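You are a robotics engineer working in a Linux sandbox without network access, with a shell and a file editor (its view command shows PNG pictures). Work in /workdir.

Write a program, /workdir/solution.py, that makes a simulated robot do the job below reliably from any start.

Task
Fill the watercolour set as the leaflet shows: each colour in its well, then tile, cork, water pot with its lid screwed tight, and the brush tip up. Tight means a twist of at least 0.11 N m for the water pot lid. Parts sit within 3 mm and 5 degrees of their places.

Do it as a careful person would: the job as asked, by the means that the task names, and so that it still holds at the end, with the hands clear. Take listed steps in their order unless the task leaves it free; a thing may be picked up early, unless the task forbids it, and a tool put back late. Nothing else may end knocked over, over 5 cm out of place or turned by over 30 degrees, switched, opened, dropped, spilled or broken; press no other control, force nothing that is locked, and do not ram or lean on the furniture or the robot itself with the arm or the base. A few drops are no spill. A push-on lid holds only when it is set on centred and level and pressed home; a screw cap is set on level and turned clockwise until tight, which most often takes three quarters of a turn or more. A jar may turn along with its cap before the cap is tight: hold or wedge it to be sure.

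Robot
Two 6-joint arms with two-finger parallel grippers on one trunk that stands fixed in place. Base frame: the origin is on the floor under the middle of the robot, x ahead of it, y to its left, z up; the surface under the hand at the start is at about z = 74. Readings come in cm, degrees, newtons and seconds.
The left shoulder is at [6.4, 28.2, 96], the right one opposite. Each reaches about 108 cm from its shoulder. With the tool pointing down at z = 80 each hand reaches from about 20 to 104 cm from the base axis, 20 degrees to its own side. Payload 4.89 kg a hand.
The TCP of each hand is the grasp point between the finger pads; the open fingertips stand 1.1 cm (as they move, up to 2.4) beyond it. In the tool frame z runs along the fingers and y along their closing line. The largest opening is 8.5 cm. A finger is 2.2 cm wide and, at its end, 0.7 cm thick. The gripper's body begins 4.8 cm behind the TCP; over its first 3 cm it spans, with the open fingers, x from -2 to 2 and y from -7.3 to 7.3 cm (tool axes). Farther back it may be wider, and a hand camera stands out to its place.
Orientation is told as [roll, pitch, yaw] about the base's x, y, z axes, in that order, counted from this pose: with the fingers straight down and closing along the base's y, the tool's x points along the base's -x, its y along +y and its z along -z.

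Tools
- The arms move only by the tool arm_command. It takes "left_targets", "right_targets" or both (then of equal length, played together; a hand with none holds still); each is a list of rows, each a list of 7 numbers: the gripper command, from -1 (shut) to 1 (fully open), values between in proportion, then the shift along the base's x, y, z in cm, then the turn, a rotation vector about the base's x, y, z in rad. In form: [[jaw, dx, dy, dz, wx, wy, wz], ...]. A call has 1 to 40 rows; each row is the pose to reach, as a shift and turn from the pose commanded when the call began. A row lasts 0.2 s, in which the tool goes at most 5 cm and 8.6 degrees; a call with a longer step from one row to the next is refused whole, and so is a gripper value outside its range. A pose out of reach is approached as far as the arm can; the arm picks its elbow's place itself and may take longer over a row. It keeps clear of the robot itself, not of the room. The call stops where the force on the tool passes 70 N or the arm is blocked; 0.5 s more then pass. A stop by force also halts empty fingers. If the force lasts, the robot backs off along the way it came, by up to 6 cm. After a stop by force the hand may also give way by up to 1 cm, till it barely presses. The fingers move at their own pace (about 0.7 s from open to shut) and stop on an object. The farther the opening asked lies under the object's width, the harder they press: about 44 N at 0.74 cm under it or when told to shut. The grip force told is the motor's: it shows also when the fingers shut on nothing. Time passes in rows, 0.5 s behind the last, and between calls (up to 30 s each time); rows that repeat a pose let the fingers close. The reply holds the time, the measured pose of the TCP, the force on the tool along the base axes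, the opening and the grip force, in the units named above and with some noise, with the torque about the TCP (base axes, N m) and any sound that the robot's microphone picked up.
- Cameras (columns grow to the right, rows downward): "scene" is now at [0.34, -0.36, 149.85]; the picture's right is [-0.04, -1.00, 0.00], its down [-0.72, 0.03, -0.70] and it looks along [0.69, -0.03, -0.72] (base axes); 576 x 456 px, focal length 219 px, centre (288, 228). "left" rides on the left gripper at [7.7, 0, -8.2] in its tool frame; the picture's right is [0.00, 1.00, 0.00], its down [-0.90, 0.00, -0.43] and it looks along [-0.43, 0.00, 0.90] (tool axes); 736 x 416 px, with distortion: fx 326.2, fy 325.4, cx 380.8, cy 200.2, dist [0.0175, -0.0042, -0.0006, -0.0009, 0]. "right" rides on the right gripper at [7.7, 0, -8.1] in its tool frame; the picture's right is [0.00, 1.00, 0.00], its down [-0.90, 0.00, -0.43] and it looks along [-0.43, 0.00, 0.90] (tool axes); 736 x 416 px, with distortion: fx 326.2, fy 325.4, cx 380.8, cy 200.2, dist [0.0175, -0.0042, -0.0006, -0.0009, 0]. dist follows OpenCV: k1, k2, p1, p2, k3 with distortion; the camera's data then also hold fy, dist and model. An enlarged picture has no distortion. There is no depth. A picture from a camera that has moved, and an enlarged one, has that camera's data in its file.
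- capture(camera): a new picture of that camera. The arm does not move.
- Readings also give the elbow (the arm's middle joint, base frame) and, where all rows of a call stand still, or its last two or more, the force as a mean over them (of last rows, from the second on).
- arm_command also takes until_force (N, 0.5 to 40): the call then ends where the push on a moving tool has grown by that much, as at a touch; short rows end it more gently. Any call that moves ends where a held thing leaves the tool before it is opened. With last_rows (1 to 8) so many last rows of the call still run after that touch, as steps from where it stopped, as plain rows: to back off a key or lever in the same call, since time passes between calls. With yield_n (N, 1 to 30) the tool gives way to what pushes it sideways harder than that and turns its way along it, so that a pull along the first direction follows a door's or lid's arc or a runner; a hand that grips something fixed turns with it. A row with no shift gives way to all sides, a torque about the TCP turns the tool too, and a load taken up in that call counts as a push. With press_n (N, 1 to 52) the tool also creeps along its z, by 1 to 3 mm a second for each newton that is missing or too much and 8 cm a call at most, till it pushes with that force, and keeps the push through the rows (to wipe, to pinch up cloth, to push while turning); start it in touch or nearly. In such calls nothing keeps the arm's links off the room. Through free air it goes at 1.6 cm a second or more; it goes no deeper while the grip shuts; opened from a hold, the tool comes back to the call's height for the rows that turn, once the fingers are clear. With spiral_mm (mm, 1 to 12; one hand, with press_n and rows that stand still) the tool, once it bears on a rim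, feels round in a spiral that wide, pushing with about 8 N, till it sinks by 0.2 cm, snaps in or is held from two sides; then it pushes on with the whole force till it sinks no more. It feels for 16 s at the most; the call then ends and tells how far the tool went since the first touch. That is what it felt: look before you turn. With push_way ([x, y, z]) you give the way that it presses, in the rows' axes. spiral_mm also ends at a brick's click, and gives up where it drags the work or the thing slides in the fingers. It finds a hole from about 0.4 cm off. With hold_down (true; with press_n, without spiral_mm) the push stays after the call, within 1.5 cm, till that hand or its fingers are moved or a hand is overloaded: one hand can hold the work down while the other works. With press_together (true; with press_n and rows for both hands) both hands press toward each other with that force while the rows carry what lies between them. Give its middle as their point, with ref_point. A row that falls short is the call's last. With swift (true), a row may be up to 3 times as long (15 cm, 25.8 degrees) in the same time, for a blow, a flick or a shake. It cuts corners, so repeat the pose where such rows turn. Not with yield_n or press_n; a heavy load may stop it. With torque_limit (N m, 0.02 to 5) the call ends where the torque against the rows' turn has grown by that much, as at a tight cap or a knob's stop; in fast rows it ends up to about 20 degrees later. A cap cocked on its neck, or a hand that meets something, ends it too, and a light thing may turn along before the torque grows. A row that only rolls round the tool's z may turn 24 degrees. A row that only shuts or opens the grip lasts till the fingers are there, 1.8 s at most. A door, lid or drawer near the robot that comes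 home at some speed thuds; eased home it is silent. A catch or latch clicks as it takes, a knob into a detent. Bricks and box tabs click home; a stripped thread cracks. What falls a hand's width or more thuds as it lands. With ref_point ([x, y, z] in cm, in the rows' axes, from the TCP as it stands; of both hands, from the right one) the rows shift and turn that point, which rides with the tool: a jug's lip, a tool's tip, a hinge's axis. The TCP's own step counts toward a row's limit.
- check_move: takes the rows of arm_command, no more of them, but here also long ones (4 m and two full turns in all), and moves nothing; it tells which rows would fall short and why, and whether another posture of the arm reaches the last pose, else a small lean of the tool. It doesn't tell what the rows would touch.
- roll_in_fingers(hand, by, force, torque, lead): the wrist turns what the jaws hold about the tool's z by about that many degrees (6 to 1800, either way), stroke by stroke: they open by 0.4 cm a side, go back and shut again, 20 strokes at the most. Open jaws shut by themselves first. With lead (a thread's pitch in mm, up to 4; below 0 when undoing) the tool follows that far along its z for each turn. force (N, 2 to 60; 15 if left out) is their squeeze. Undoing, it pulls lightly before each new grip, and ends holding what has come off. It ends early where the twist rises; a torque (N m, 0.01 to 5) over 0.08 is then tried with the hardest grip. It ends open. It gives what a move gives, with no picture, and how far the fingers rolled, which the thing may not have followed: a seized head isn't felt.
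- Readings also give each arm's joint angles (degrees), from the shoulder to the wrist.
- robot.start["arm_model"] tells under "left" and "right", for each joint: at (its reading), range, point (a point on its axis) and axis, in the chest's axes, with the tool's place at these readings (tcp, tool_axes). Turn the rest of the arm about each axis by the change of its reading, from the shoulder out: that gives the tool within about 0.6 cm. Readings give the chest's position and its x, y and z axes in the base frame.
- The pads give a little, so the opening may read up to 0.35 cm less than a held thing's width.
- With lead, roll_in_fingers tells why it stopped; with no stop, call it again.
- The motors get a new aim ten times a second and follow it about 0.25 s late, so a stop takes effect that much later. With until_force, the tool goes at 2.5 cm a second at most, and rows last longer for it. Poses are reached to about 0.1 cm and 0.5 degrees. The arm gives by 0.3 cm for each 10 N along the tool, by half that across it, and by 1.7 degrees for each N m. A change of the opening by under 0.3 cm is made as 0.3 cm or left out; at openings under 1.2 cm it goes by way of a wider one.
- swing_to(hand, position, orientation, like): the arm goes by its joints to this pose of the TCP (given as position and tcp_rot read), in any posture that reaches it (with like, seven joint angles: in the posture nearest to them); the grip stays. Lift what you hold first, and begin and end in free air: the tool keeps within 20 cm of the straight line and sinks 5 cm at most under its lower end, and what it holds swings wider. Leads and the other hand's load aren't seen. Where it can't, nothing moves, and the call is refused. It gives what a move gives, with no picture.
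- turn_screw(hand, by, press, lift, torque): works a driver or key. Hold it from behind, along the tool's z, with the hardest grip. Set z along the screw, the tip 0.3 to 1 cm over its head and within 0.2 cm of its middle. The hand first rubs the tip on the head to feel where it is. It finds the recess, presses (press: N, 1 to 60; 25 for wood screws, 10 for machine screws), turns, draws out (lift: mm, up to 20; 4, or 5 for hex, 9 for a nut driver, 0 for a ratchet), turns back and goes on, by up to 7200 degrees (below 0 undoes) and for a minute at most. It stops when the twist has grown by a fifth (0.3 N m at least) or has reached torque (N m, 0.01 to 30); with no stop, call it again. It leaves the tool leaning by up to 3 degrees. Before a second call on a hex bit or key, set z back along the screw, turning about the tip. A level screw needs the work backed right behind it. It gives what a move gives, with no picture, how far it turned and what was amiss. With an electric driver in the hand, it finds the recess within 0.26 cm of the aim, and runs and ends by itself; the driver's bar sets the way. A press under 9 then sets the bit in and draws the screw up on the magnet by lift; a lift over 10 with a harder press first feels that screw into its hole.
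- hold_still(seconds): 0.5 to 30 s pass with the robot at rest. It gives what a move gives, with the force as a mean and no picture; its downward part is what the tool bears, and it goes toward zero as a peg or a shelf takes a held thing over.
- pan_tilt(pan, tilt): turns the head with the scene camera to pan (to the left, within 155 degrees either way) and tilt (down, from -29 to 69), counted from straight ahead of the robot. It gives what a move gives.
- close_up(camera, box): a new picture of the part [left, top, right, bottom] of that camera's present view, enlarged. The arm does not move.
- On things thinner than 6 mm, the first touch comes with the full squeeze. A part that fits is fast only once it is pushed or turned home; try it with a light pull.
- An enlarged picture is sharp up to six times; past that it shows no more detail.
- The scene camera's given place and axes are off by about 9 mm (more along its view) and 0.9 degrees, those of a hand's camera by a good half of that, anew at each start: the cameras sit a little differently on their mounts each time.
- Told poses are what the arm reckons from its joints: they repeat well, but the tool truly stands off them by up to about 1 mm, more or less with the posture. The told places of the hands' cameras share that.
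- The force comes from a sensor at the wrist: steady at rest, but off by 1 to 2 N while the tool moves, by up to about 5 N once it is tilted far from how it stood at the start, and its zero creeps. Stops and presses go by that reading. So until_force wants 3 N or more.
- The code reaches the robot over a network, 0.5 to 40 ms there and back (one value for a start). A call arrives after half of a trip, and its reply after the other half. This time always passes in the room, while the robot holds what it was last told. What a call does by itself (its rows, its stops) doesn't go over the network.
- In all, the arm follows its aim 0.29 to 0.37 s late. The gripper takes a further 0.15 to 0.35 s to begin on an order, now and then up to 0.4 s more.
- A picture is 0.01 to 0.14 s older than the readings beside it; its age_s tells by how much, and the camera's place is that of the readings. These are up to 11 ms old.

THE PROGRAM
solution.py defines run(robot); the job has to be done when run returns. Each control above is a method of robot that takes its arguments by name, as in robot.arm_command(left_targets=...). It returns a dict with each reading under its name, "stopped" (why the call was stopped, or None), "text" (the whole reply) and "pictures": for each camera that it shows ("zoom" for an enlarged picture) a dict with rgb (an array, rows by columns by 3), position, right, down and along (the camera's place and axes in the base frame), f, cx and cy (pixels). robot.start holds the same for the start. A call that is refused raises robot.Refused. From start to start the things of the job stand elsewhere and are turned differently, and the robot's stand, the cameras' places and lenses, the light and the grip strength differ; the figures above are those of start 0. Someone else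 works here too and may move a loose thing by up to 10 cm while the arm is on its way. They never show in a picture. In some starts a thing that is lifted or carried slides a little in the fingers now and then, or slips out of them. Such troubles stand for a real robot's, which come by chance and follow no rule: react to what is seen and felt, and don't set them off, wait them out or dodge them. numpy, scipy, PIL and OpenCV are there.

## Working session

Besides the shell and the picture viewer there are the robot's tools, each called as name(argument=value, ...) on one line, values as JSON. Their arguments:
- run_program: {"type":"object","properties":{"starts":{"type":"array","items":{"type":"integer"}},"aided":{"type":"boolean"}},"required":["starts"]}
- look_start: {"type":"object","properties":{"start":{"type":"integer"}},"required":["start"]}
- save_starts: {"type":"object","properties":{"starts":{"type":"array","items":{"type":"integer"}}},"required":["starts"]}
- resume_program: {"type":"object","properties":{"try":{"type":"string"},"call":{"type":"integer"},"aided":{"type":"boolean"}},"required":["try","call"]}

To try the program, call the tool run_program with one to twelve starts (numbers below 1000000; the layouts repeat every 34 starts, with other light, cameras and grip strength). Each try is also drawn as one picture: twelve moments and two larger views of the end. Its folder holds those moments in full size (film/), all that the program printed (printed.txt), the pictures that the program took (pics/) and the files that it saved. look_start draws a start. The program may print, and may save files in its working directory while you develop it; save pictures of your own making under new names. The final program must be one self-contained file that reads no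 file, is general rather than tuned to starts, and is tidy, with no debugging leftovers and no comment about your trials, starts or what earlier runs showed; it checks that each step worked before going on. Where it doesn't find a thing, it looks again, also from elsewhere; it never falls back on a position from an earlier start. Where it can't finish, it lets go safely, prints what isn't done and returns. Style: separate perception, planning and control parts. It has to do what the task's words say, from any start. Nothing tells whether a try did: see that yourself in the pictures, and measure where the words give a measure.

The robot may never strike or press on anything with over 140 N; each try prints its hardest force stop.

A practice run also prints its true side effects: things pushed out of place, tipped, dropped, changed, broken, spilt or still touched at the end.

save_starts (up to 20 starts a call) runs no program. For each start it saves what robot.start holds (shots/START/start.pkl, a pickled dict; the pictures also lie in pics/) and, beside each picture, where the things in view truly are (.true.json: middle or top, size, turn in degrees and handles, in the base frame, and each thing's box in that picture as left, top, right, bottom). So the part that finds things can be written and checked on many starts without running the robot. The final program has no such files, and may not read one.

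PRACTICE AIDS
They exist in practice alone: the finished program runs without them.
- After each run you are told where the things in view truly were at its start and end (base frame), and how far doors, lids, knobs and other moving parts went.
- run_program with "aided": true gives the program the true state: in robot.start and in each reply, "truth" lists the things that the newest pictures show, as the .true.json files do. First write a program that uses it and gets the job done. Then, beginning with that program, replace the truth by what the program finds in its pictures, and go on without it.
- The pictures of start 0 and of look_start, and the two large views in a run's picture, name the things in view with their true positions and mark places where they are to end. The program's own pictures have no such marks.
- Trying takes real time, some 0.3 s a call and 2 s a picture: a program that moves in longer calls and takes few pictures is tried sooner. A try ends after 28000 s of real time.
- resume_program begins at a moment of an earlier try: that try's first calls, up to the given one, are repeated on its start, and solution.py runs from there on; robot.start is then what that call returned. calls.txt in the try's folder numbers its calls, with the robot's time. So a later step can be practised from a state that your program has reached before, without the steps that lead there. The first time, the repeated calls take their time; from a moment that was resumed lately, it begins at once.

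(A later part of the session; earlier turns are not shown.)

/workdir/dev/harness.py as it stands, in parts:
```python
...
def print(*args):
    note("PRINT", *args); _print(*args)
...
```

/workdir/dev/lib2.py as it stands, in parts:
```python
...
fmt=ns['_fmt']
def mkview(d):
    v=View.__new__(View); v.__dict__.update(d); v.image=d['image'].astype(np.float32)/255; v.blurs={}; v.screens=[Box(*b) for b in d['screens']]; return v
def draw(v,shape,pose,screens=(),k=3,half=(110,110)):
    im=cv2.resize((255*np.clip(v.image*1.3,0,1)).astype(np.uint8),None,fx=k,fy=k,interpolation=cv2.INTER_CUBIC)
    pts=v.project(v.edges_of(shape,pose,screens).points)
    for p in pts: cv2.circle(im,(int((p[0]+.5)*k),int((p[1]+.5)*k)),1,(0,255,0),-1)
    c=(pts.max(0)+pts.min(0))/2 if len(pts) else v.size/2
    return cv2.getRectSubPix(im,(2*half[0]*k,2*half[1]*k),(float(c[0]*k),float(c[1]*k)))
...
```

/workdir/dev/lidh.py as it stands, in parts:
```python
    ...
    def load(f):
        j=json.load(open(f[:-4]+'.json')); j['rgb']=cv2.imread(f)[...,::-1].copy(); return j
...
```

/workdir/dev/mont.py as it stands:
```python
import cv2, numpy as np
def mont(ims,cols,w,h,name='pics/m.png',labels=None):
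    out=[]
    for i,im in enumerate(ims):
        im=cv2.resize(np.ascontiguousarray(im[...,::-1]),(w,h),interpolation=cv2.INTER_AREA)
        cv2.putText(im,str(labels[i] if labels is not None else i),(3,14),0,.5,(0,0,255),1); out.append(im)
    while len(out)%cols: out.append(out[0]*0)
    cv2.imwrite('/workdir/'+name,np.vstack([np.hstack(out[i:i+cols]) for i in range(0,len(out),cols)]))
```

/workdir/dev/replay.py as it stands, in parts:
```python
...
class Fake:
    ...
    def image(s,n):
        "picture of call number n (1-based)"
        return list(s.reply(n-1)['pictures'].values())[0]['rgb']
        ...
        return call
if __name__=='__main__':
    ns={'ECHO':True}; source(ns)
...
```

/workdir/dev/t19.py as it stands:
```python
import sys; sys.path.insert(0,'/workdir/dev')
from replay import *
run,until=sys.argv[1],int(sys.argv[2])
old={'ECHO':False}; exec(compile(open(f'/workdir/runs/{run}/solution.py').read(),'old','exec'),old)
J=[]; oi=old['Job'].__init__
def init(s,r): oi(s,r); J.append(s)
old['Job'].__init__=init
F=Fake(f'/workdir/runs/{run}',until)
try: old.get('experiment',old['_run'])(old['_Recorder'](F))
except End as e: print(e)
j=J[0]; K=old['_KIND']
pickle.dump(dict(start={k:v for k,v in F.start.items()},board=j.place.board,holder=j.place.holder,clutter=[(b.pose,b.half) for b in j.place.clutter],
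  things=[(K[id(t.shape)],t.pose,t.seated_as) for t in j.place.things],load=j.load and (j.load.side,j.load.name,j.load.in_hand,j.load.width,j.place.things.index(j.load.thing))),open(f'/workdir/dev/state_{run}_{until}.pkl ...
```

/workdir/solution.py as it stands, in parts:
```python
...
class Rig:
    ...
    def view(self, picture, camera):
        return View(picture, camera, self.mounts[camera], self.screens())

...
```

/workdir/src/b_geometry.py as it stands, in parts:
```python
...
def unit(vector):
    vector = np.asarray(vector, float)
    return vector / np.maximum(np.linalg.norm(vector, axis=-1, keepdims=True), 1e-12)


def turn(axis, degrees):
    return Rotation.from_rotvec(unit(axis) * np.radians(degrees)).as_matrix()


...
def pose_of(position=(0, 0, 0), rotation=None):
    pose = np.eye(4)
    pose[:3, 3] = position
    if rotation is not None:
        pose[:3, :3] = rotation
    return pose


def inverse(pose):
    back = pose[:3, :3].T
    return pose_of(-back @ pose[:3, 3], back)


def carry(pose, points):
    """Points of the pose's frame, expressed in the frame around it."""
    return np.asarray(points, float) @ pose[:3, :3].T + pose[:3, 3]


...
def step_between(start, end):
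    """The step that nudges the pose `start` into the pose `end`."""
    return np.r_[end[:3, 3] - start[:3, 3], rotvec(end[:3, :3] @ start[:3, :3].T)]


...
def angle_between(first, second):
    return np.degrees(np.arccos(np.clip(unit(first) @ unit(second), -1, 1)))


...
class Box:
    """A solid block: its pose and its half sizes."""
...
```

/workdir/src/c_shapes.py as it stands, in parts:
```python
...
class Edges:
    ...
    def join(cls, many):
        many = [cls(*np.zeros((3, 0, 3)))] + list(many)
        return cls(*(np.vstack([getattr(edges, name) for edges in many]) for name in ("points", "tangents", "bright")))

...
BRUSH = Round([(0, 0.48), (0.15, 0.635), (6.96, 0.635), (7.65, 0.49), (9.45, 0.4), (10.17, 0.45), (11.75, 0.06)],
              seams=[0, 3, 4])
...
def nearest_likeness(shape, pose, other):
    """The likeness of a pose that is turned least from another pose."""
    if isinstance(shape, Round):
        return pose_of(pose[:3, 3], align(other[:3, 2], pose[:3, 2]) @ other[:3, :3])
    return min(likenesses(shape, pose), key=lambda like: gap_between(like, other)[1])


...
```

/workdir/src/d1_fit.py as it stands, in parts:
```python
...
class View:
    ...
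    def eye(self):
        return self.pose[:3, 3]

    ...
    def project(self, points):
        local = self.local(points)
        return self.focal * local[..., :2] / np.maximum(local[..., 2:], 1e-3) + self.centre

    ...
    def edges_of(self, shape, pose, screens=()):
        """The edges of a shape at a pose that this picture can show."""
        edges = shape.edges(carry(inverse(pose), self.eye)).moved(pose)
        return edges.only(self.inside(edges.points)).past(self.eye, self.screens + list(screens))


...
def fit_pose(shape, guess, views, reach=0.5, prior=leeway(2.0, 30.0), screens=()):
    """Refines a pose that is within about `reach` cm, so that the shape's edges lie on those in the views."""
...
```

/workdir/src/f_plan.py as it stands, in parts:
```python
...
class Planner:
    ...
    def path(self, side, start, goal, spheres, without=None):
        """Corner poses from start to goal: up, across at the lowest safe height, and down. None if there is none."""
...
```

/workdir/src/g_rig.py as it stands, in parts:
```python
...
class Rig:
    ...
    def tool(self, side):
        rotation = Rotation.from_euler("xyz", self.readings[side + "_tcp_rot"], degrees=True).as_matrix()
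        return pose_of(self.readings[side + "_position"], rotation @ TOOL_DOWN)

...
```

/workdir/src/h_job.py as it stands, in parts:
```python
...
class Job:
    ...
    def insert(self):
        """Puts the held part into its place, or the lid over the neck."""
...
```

```bash
cd /workdir && python3 - <<'E'
import sys; sys.path.insert(0,'dev')
from replay import *
F=Fake('/workdir/runs/027_start2009')
ns=[i+1 for i,(n,k,r) in enumerate(F.log['calls']) if n=='capture' and 166<=i+1<=210 and k['camera']!='scene']
print(ns)
mont([F.image(n)[100:416,220:540] for n in ns],4,480,474,labels=ns)
E
```

```text
[169, 171, 177, 182, 205, 209]
```

View /workdir/pics/m.png

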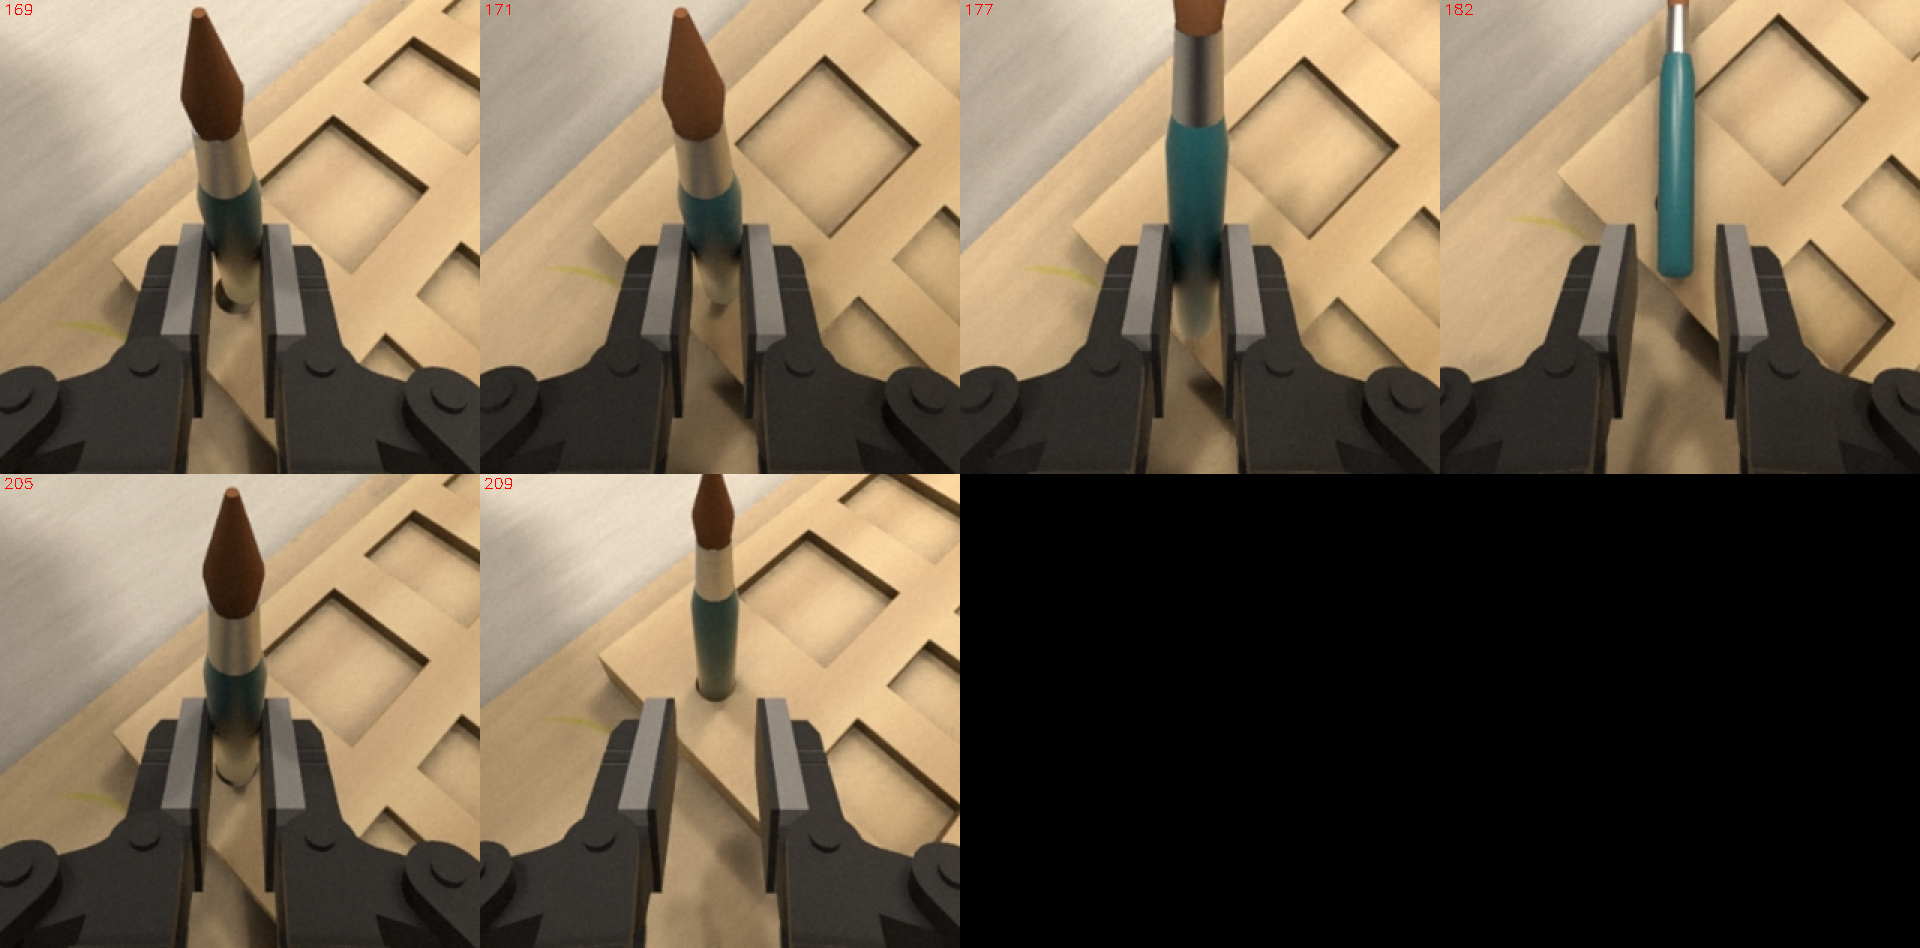

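```bash
cd /workdir && for d in runs/01[89]_* runs/02[0-267]_*; do [ -f $d/notes.txt ] && awk -v d=$d '/transfer /{b=($3=="brush")} b&&/in hand/{print d, $0}' $d/notes.txt; done | sed 's/runs\///' | cut -c1-100 | awk '{ if ($5+0 < 0 || 1) print }' | sed 's/in hand //' | column -c 200
```

```text
bash: column: command not found
```

```bash
cd /workdir && cat > dev/brushfits.sh <<'E'
for d in "$@"; do [ -f $d/notes.txt ] && awk -v d=${d#runs/} '/transfer /{b=($3=="brush")} b&&/in hand/{print d, $0}' $d/notes.txt; done | sed 's/in hand //; s/_start/:/' | cut -c1-70 | paste - - 
E
bash dev/brushfits.sh runs/01[89]_* runs/02[0-267]_*
cat > dev/t42.py <<'E'
"records the inputs of fit_in_hand for the brush by replaying a dev try with its own source"
import sys; sys.path.insert(0,'/workdir/dev')
from replay import *
for run in sys.argv[1:]:
    old={'ECHO':False}; exec(compile(open(f'/workdir/runs/{run}/solution.py').read(),'old','exec'),old)
    old['_print']=lambda *a:None
    F=Fake(f'/workdir/runs/{run}'); plain=old['fit_in_hand']; out=[]
    def hook(shape,tool,in_hand,pads,view,screens):
        fit=plain(shape,tool,in_hand,pads,view,screens)
        if shape is old['BRUSH']:
            d={k:v for k,v in view.__dict__.items() if k not in('blurs',)}; d['image']=(view.image*255).round().astype(np.uint8); d['screens']=[(b.pose,b.half) for b in view.screens]
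            out.append(dict(run=run,call=F.n,tool=tool,in_hand=in_hand,pads=pads,view=d,screens=[(b.pose,b.half) for b in screens],old=fit.pose,support=fit.support))
        return fit
    old['fit_in_hand']=hook
    try: old.get('experiment',old['_run'])(old['_Recorder'](F))
    except (End,RuntimeError) as e: print(run,e)
    print(run,len(out),flush=True); pickle.dump(out,open(f'/workdir/dev/brush_{run}.pkl','wb'))
E
(timeout 560 python3 dev/t42.py 027_start2009 027_start2016 022_start136 022_start137 022_start138 > /tmp/a.txt 2>&1 & timeout 560 python3 dev/t42.py 022_start122 022_start139 022_start140 022_start144 022_start145 > /tmp/b.txt 2>&1; wait); cat /tmp/a.txt /tmp/b.txt
```

```text
018:104 356: [0.74] [0.4 -0.6 0.2mm -0.0 0.2 -0.0d]	018:105 341: [0.78] [0.6 0.3 0.0mm -0.1 -0.1 -0.2d]
018:106 367: [0.78] [0.0 0.4 -0.2mm -0.0 -0.2 -0.0d]	018:107 434: [0.86] [-1.2 -0.8 0.8mm -0.2 -0.2 -0.2d]
018:112 371: [0.70] [-1.0 -0.7 -0.1mm 0.0 -0.2 0.1d]	019:108 366: [0.81] [1.9 0.2 1.0mm 0.4 -0.4 0.5d]
019:108 381: [0.83] [-1.3 -0.1 -0.2mm 0.1 -0.4 0.1d]	019:113 321: [0.83] [0.5 0.5 0.1mm 0.1 -0.1 0.1d]
019:116 364: [0.86] [-0.4 -0.0 -0.0mm -0.0 -0.3 -0.1d]	019:117 367: [0.81] [-0.6 0.6 0.0mm -0.0 0.1 -0.0d]
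019:118 340: [0.84] [0.3 0.6 0.1mm 0.1 -0.1 0.1d]	019:119 372: [0.85] [-0.8 0.4 -0.3mm -0.1 -0.3 -0.2d]
020:120 358: [0.81] [-0.8 -0.8 -0.2mm 0.2 -0.1 0.3d]	020:121 357: [0.80] [-1.7 0.1 -0.4mm -0.2 -0.3 -0.2d]
020:123 315: [0.82] [0.3 -0.5 0.1mm -0.0 -0.1 -0.0d]	020:124 350: [0.83] [0.1 -0.6 0.1mm -0.1 -0.1 -0.1d]
020:125 367: [0.77] [0.1 -0.4 0.4mm -0.0 0.4 0.0d]	020:126 333: [0.85] [-0.4 -0.8 -1.0mm 0.0 -1.8 -0.0d]
020:128 348: [0.78] [0.1 1.0 0.1mm -0.0 -0.0 -0.0d]	021:129 354: [0.78] [0.8 0.6 -0.0mm 0.0 -0.1 0.0d]
021:130 335: [0.84] [-0.5 0.6 0.0mm 0.1 -0.0 0.0d]	021:131 338: [0.81] [-0.4 -0.6 -0.3mm 0.1 -0.4 0.1d]
021:132 370: [0.81] [-0.3 0.8 0.0mm -0.0 0.0 -0.0d]	021:133 335: [0.80] [-0.6 0.3 0.0mm 0.3 -0.1 0.3d]
021:134 389: [0.87] [-0.0 1.2 0.6mm 0.0 -0.2 0.1d]	021:135 327: [0.82] [0.2 0.8 0.1mm -0.0 -0.0 -0.1d]
022:122 347: [0.92] [-0.4 0.3 -0.1mm 0.1 -0.2 0.1d]	022:136 329: [0.81] [0.5 -0.5 0.2mm 0.0 0.1 0.0d]
022:137 352: [0.86] [0.1 -0.5 -0.3mm 0.0 -0.3 0.1d]	022:138 357: [0.80] [-0.2 -0.7 0.2mm -0.1 0.0 -0.1d]
022:139 338: [0.83] [0.1 0.2 -0.1mm 0.2 -0.1 0.3d]	022:140 334: [0.78] [-1.4 -0.1 -0.4mm 0.0 -0.5 0.1d]
022:144 345: [0.70] [-0.3 -1.1 -0.1mm 0.0 -0.3 0.1d]	022:145 422: [0.72] [0.3 0.5 0.1mm 0.1 0.0 0.1d]
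026:2000 617: [0.76] [0.5 1.0 0.1mm -0.0 -0.0 0.7d]	026:2000 670: [0.85] [0.7 0.4 0.0mm -0.0 -0.0 -0.1d]
026:2000 748: [0.20] [0.5 -0.3 0.0mm 0.1 0.0 -0.1d]	026:2000 763: [0.70] [0.0 0.1 0.2mm 0.0 0.4 0.1d]
026:2009 423: [0.75] [-0.8 0.8 0.2mm 0.0 0.1 -0.8d]	026:2016 402: [0.37] [-2.8 0.9 5.1mm 0.0 -4.3 0.2d]
026:2016 645: [0.21] [0.8 -0.3 -0.0mm 0.1 0.1 -0.0d]	026:2016 661: [0.83] [-0.7 -0.1 -0.2mm -0.1 -0.2 -0.1d]
027:2009 169: [0.71] [5.6 -0.2 5.4mm -0.2 22.1 -0.2d]	027:2009 171: [0.64] [-0.3 -0.4 0.0mm 0.3 0.1 0.2d]
027:2009 177: [0.53] [-0.2 -0.3 -0.1mm 0.2 -0.1 0.1d]	027:2009 205: [0.77] [-1.5 0.1 -0.2mm -0.1 -0.4 -0.1d]
027:2016 87: [0.88] [-1.9 -0.1 0.5mm -0.0 -0.5 0.3d]	027:2016 162: [0.73] [-1.5 0.4 0.3mm 0.0 0.3 -0.6d]
027:2016 226: [0.81] [-0.8 -0.1 0.2mm -0.1 0.3 -0.2d]	
027_start2009 4
027_start2016 3
022_start136 1
022_start137 1
022_start138 1
022_start122 1
022_start139 1
022_start140 1
022_start144 1
022_start145 1
```

```bash
cd /workdir/dev && cat > t43.py <<'E'
from lib2 import *
import time
D=[d for f in sorted(glob.glob('/workdir/dev/brush_*.pkl')) for d in pickle.load(open(f,'rb'))]
def variant(leans,loose):
  def fit_in_hand(shape, tool, in_hand, pads, view, screens):
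    pivot = tool @ pose_of(pads)
    def fitted(x, z, pitch, lean, reach, spreads):
        rotation = turn(Y, pitch) @ turn(np.cross(Y, in_hand[:3, 2]), lean)
        guess = pivot @ pose_of((x, 0, z), rotation) @ inverse(pivot) @ tool @ in_hand
        change = np.kron(np.eye(2), tool[:3, :3].T)
        change[:3, 3:] = tool[:3, :3].T @ np.cross(np.eye(3), (pivot - guess)[:3, 3]).T
        change /= np.r_[spreads[0], 0.06, spreads[1], np.radians([spreads[3], spreads[2], spreads[3]])][:, None]
        return fit_pose(shape, guess, [view], reach, change.T @ change, screens)
    steady = fitted(0, 0, 0, 0, 0.13, (0.1, 0.03, 0.4, 0.5))
    if steady.support > 0.85:
        return steady
    slides = [(0, 0)] + [turn(Z, angle + 120 * length)[:2, 0] * length for length in (0.25, 0.5) for angle in range(0, 360, 60)]
    others = [(0.0, fitted(x, z, 0, lean, 0.2, (0.25, 0.25, 4.0, loose))) for x, z in slides for lean in leans]
    if max(steady.support, *(fit.support for _, fit in others)) < 0.62:
        others += [(0.1, fitted(x, z, pitch, 0, 0.35, (0.4, 0.4, 8.0, loose))) for x, z, pitch in itertools.product((0, -0.7, 0.7), (0, 0.7), (0, -12, 12, -25, 25))]
    outline = view.edges_of(shape, steady.pose, screens).points
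    def merit(option):
        penalty, fit = option
        motion = nearest_likeness(shape, fit.pose, steady.pose) @ inverse(steady.pose)
        pixels = np.abs(view.project(carry(motion, outline)) - view.project(outline)).max(initial=0)
        return fit.support - penalty - (0.12 if pixels > 4 else 0.25)
    best = max(others, key=merit)
    return best[1] if merit(best) > steady.support else steady
  return fit_in_hand
V={'old':variant((0,),.5),'loose':variant((0,),2.),'leans':variant((0,2.5,-2.5),1.0)}
def err(a,b):
    d=(a-b)[:3,3]; ax=b[:3,2]; return np.linalg.norm(d-ax*(d@ax))*10,(d@ax)*10,angle_between(a[:3,2],ax)
if __name__=='__main__':
  if sys.argv[1]=='real':
    ims=[]
    for d in D[:] :
        v=mkview(d['view']); sc=[Box(*b) for b in d['screens']]; row=[]
        prior=D[[e['call']==169 and '2009' in e['run'] for e in D].index(True)]['in_hand'] if '2009' in d['run'] and d['call'] in (171,177) else d['in_hand']
        for k,f in V.items():
            t=time.time(); r=f(BRUSH,d['tool'],prior,d['pads'],v,sc); row.append(f"{k} {r.support:.2f} {fmt(step_between(prior,inverse(d['tool'])@r.pose))} {time.time()-t:.1f}s")
            if '2009' in d['run'] and d['call']<200: ims.append(draw(v,BRUSH,r.pose,sc,k=2,half=(80,130)))
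        print(d['run'][-4:],d['call'],' | '.join(row),flush=True)
    mont(ims,6,320,520)
  else:
    rng=np.random.default_rng(int(sys.argv[1])); E={k:[] for k in V}
    good=[d for d in D if not('2009' in d['run'] and d['call']<200)]
    for d in good*int(sys.argv[2]):
        v=mkview(d['view']); sc=[Box(*b) for b in d['screens']]; true=inverse(d['tool'])@d['old']
        s=unit(rng.normal(size=3))*rng.uniform(.15,.4)*(1,0,1); P=pose_of(d['pads'])
        prior=P@pose_of(s,turn(rng.normal(size=3),rng.uniform(1.5,4)))@inverse(P)@true
        for k,f in V.items():
            r=f(BRUSH,d['tool'],prior,d['pads'],v,sc); E[k].append(err(inverse(d['tool'])@r.pose,true))
    for k in V:
        e=np.abs(E[k]); print(k,'lateral mm',np.percentile(e[:,0],[50,80,100]).round(1),'along',np.percentile(e[:,1],[50,80,100]).round(1),'deg',np.percentile(e[:,2],[50,80,100]).round(1))
E
(timeout 550 python3 t43.py real > /tmp/a.txt 2>&1 & timeout 550 python3 t43.py 1 3 > /tmp/b.txt 2>&1; wait); cat /tmp/a.txt /tmp/b.txt
```

```text
t122 347 old 0.92 [-0.4 0.3 -0.1mm 0.1 -0.2 0.1d] 0.0s | loose 0.92 [-0.4 0.3 -0.1mm 0.1 -0.2 0.1d] 0.0s | leans 0.92 [-0.4 0.3 -0.1mm 0.1 -0.2 0.1d] 0.0s
t136 329 old 0.81 [0.5 -0.5 0.2mm 0.0 0.1 0.0d] 0.2s | loose 0.81 [0.5 -0.5 0.2mm 0.0 0.1 0.0d] 0.2s | leans 0.81 [0.5 -0.5 0.2mm 0.0 0.1 0.0d] 0.5s
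t137 352 old 0.86 [0.1 -0.5 -0.3mm 0.0 -0.3 0.1d] 0.0s | loose 0.86 [0.1 -0.5 -0.3mm 0.0 -0.3 0.1d] 0.0s | leans 0.86 [0.1 -0.5 -0.3mm 0.0 -0.3 0.1d] 0.0s
t138 357 old 0.80 [-0.2 -0.7 0.2mm -0.1 0.0 -0.1d] 0.2s | loose 0.93 [-2.0 -0.4 2.4mm -0.1 -0.4 -0.1d] 0.2s | leans 0.93 [-2.0 -0.4 2.3mm -0.1 -0.4 -0.1d] 0.5s
t139 338 old 0.83 [0.1 0.2 -0.1mm 0.2 -0.1 0.3d] 0.2s | loose 0.83 [0.1 0.2 -0.1mm 0.2 -0.1 0.3d] 0.2s | leans 0.83 [0.1 0.2 -0.1mm 0.2 -0.1 0.3d] 0.5s
t140 334 old 0.78 [-1.4 -0.1 -0.4mm 0.0 -0.5 0.1d] 0.2s | loose 0.78 [-1.4 -0.1 -0.4mm 0.0 -0.5 0.1d] 0.2s | leans 0.78 [-1.4 -0.1 -0.4mm 0.0 -0.5 0.1d] 0.5s
t144 345 old 0.70 [-0.3 -1.1 -0.1mm 0.0 -0.3 0.1d] 0.2s | loose 0.83 [-2.7 -0.4 2.5mm -0.1 -0.9 -0.4d] 0.2s | leans 0.70 [-0.3 -1.1 -0.1mm 0.0 -0.3 0.1d] 0.5s
t145 422 old 0.72 [0.3 0.5 0.1mm 0.1 0.0 0.1d] 0.2s | loose 0.72 [0.3 0.5 0.1mm 0.1 0.0 0.1d] 0.2s | leans 0.72 [0.3 0.5 0.1mm 0.1 0.0 0.1d] 0.5s
2009 169 old 0.71 [5.6 -0.2 5.4mm -0.2 22.1 -0.2d] 0.6s | loose 0.70 [6.2 0.8 14.5mm -0.6 23.3 -0.5d] 0.6s | leans 0.92 [-1.2 2.1 1.2mm -1.6 -0.3 -2.4d] 0.5s
2009 171 old 0.67 [-0.3 0.8 7.2mm -0.4 10.9 -0.4d] 0.6s | loose 0.66 [4.3 0.7 2.8mm -0.6 11.2 -0.2d] 0.6s | leans 0.90 [-1.3 2.0 1.3mm -1.5 -0.4 -2.2d] 0.5s
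2009 177 old 0.82 [-0.7 -0.4 -9.8mm 0.2 -16.0 0.5d] 0.6s | loose 0.84 [-2.1 -0.5 -12.7mm 0.3 -18.8 0.6d] 0.6s | leans 0.82 [-2.1 -0.5 -12.7mm 0.3 -18.8 0.5d] 1.0s
2009 205 old 0.77 [-1.5 0.1 -0.2mm -0.1 -0.4 -0.1d] 0.2s | loose 0.77 [-1.5 0.1 -0.2mm -0.1 -0.4 -0.1d] 0.2s | leans 0.77 [-1.5 0.1 -0.2mm -0.1 -0.4 -0.1d] 0.5s
2016 87 old 0.88 [-1.9 -0.1 0.5mm -0.0 -0.5 0.3d] 0.2s | loose 0.88 [-1.9 -0.1 0.5mm -0.1 -0.5 0.3d] 0.2s | leans 0.89 [-2.5 -0.1 0.9mm 0.0 -0.5 0.3d] 0.5s
2016 162 old 0.73 [-1.5 0.4 0.3mm 0.0 0.3 -0.6d] 0.2s | loose 0.73 [-1.5 0.4 0.3mm 0.0 0.3 -0.6d] 0.2s | leans 0.86 [-3.5 -0.1 5.0mm 0.1 1.2 -0.4d] 0.5s
2016 226 old 0.81 [-0.8 -0.1 0.2mm -0.1 0.3 -0.2d] 0.2s | loose 0.81 [-0.8 -0.1 0.2mm -0.1 0.3 -0.2d] 0.2s | leans 0.81 [-0.8 -0.1 0.2mm -0.1 0.3 -0.2d] 0.5s
old lateral mm [ 1.   4.1 32.4] along [ 1.6  2.4 16.4] deg [ 1.5  7.3 27.7]
loose lateral mm [ 1.2  2.6 21.8] along [ 1.7  3.2 16.2] deg [ 1.3  2.5 25.9]
leans lateral mm [0.5 1.4 3.2] along [1.4 2.3 2.7] deg [0.3 1.3 2.4]
```

View /workdir/pics/m.png

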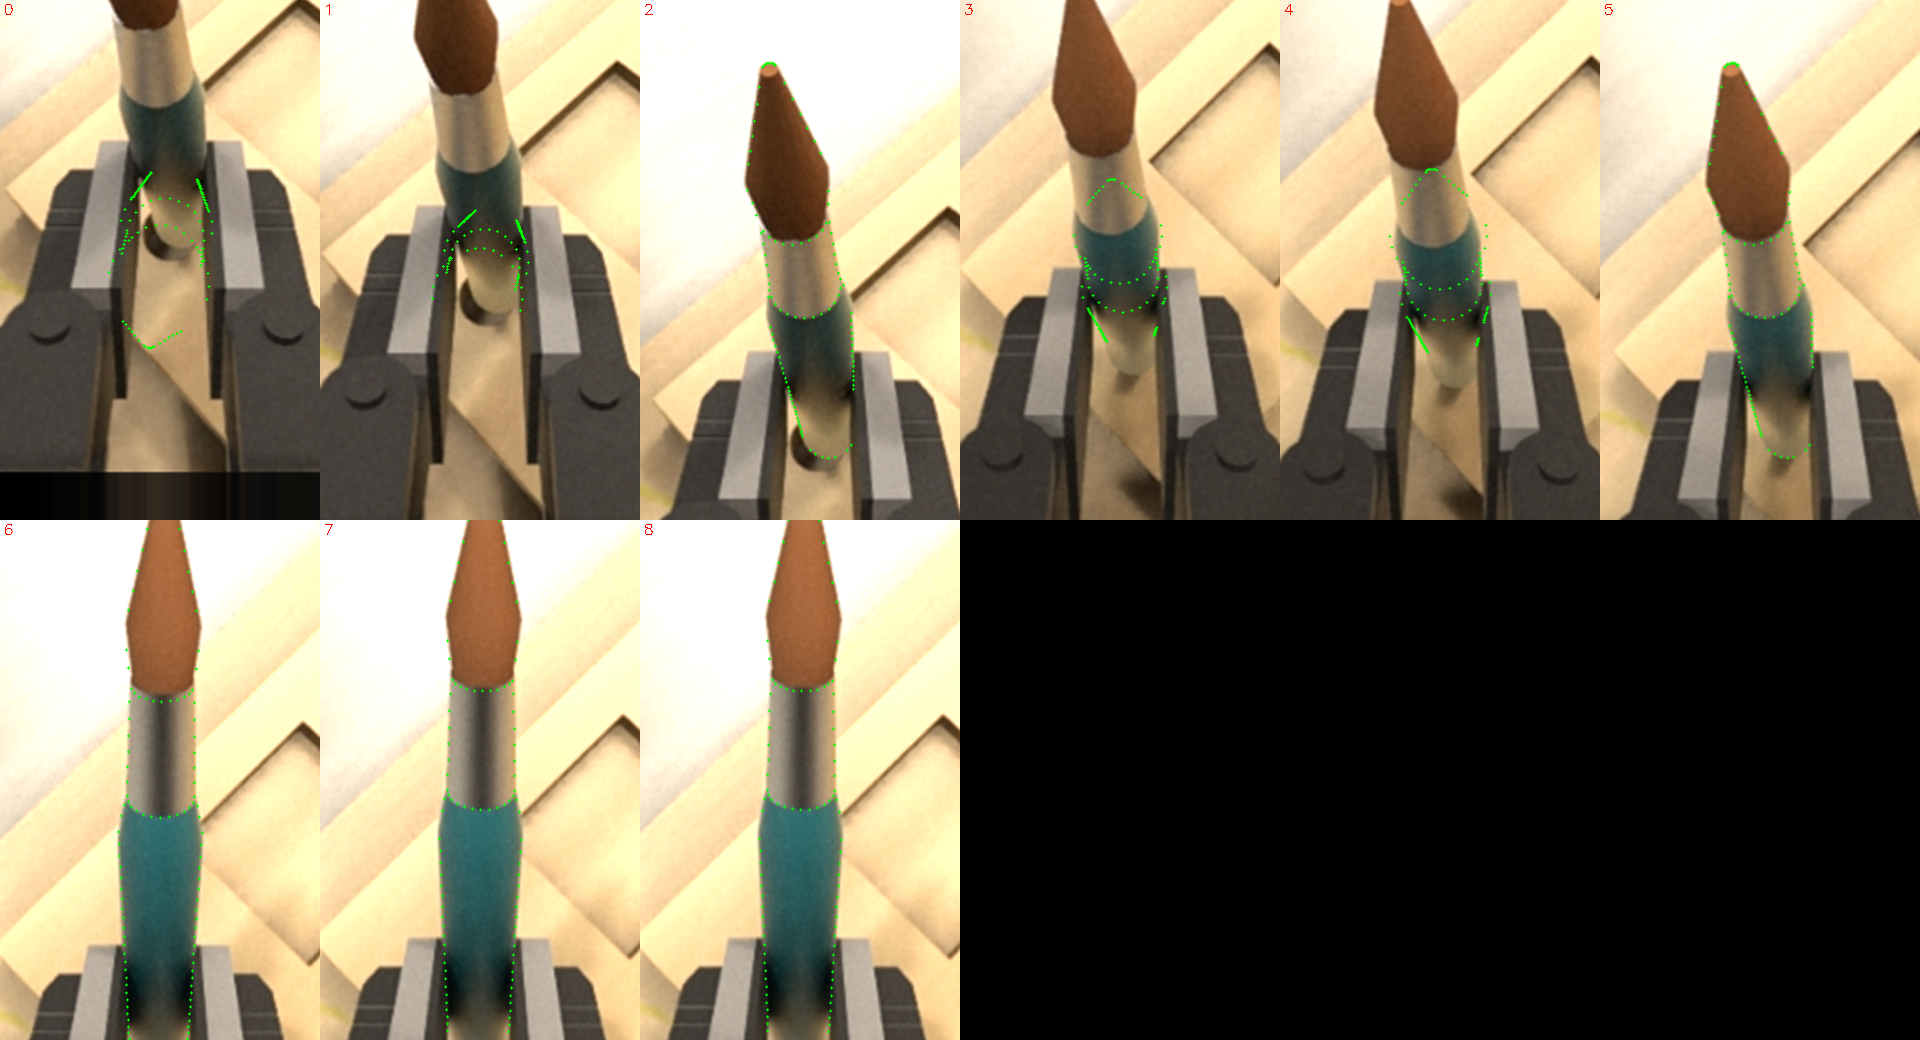

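```bash
cd /workdir && ls && ls dev | head -100 && wc -l src/*.py && cat dev/build.py
```

```text
__pycache__
dev
pics
runs
shots
solution.py
src
src_bak_010
src_bak_011
src_bak_017
src_bak_021
src_bak_023
start0
brush_022_start122.pkl
brush_022_start136.pkl
brush_022_start137.pkl
brush_022_start138.pkl
brush_022_start139.pkl
brush_022_start140.pkl
brush_022_start144.pkl
brush_022_start145.pkl
brush_027_start2009.pkl
brush_027_start2016.pkl
brushfits.sh
build.py
cam0.py
ed.py
ends.py
gather.py
hand_010_start34.pkl
hand_010_start42.pkl
harness.py
holder_011_start54.pkl
holder_011_start59.pkl
kin0.py
land.py
lib0.py
lib2.py
lidh.py
m0.pkl
mc.py
mc2.py
mont.py
n.sh
p.py
paintv_011_start54.pkl
paintv_011_start59.pkl
paintv_013_start35.pkl
paintv_013_start46.pkl
paintv_013_start76.pkl
paintv_015_start0.pkl
paintv_015_start7.pkl
paintv_016_start7.pkl
ratios.pkl
replay.py
run1.py
solution_023.txt
state_015_start0_82.pkl
state_015_start7_421.pkl
stats.py
sus.py
t1.py
t10.py
t11.py
t12.py
t13.py
t14.py
t15.py
t16.py
t17.py
t18.py
t19.py
t2.py
t20.py
t21.py
t22.py
t23.py
t24.py
t25.py
t3.py
t30.py
t31.py
t32.py
t33.py
t34.py
t35.py
t4.py
t40.py
t41.py
t42.py
t43.py
t5.py
t6.py
t7.py
t8.py
t9.py
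unused.py
x1.py
x2.py
x3.py
x4.py
x5.py
x6.py
x7.py
    41 src/a_head.py
   116 src/b_geometry.py
   250 src/c_shapes.py
   211 src/d1_fit.py
   330 src/d2_detect.py
   200 src/d3_world.py
    88 src/e_kin.py
   455 src/f_plan.py
   149 src/g_rig.py
   579 src/h_job.py
  2419 total
import sys,glob,re
src=''.join(open(f).read()+('\n' if not f.endswith('h_job.py') else '') for f in sorted(glob.glob('/workdir/src/*.py')))
if 'final' in sys.argv:
    src=re.sub(r'^ *note\(.*\)\n','',src,flags=re.M)
else:
    src+=''.join(open(f).read() for f in sys.argv[1:])+open('/workdir/dev/harness.py').read()
open('/workdir/solution.py','w').write(src)
```

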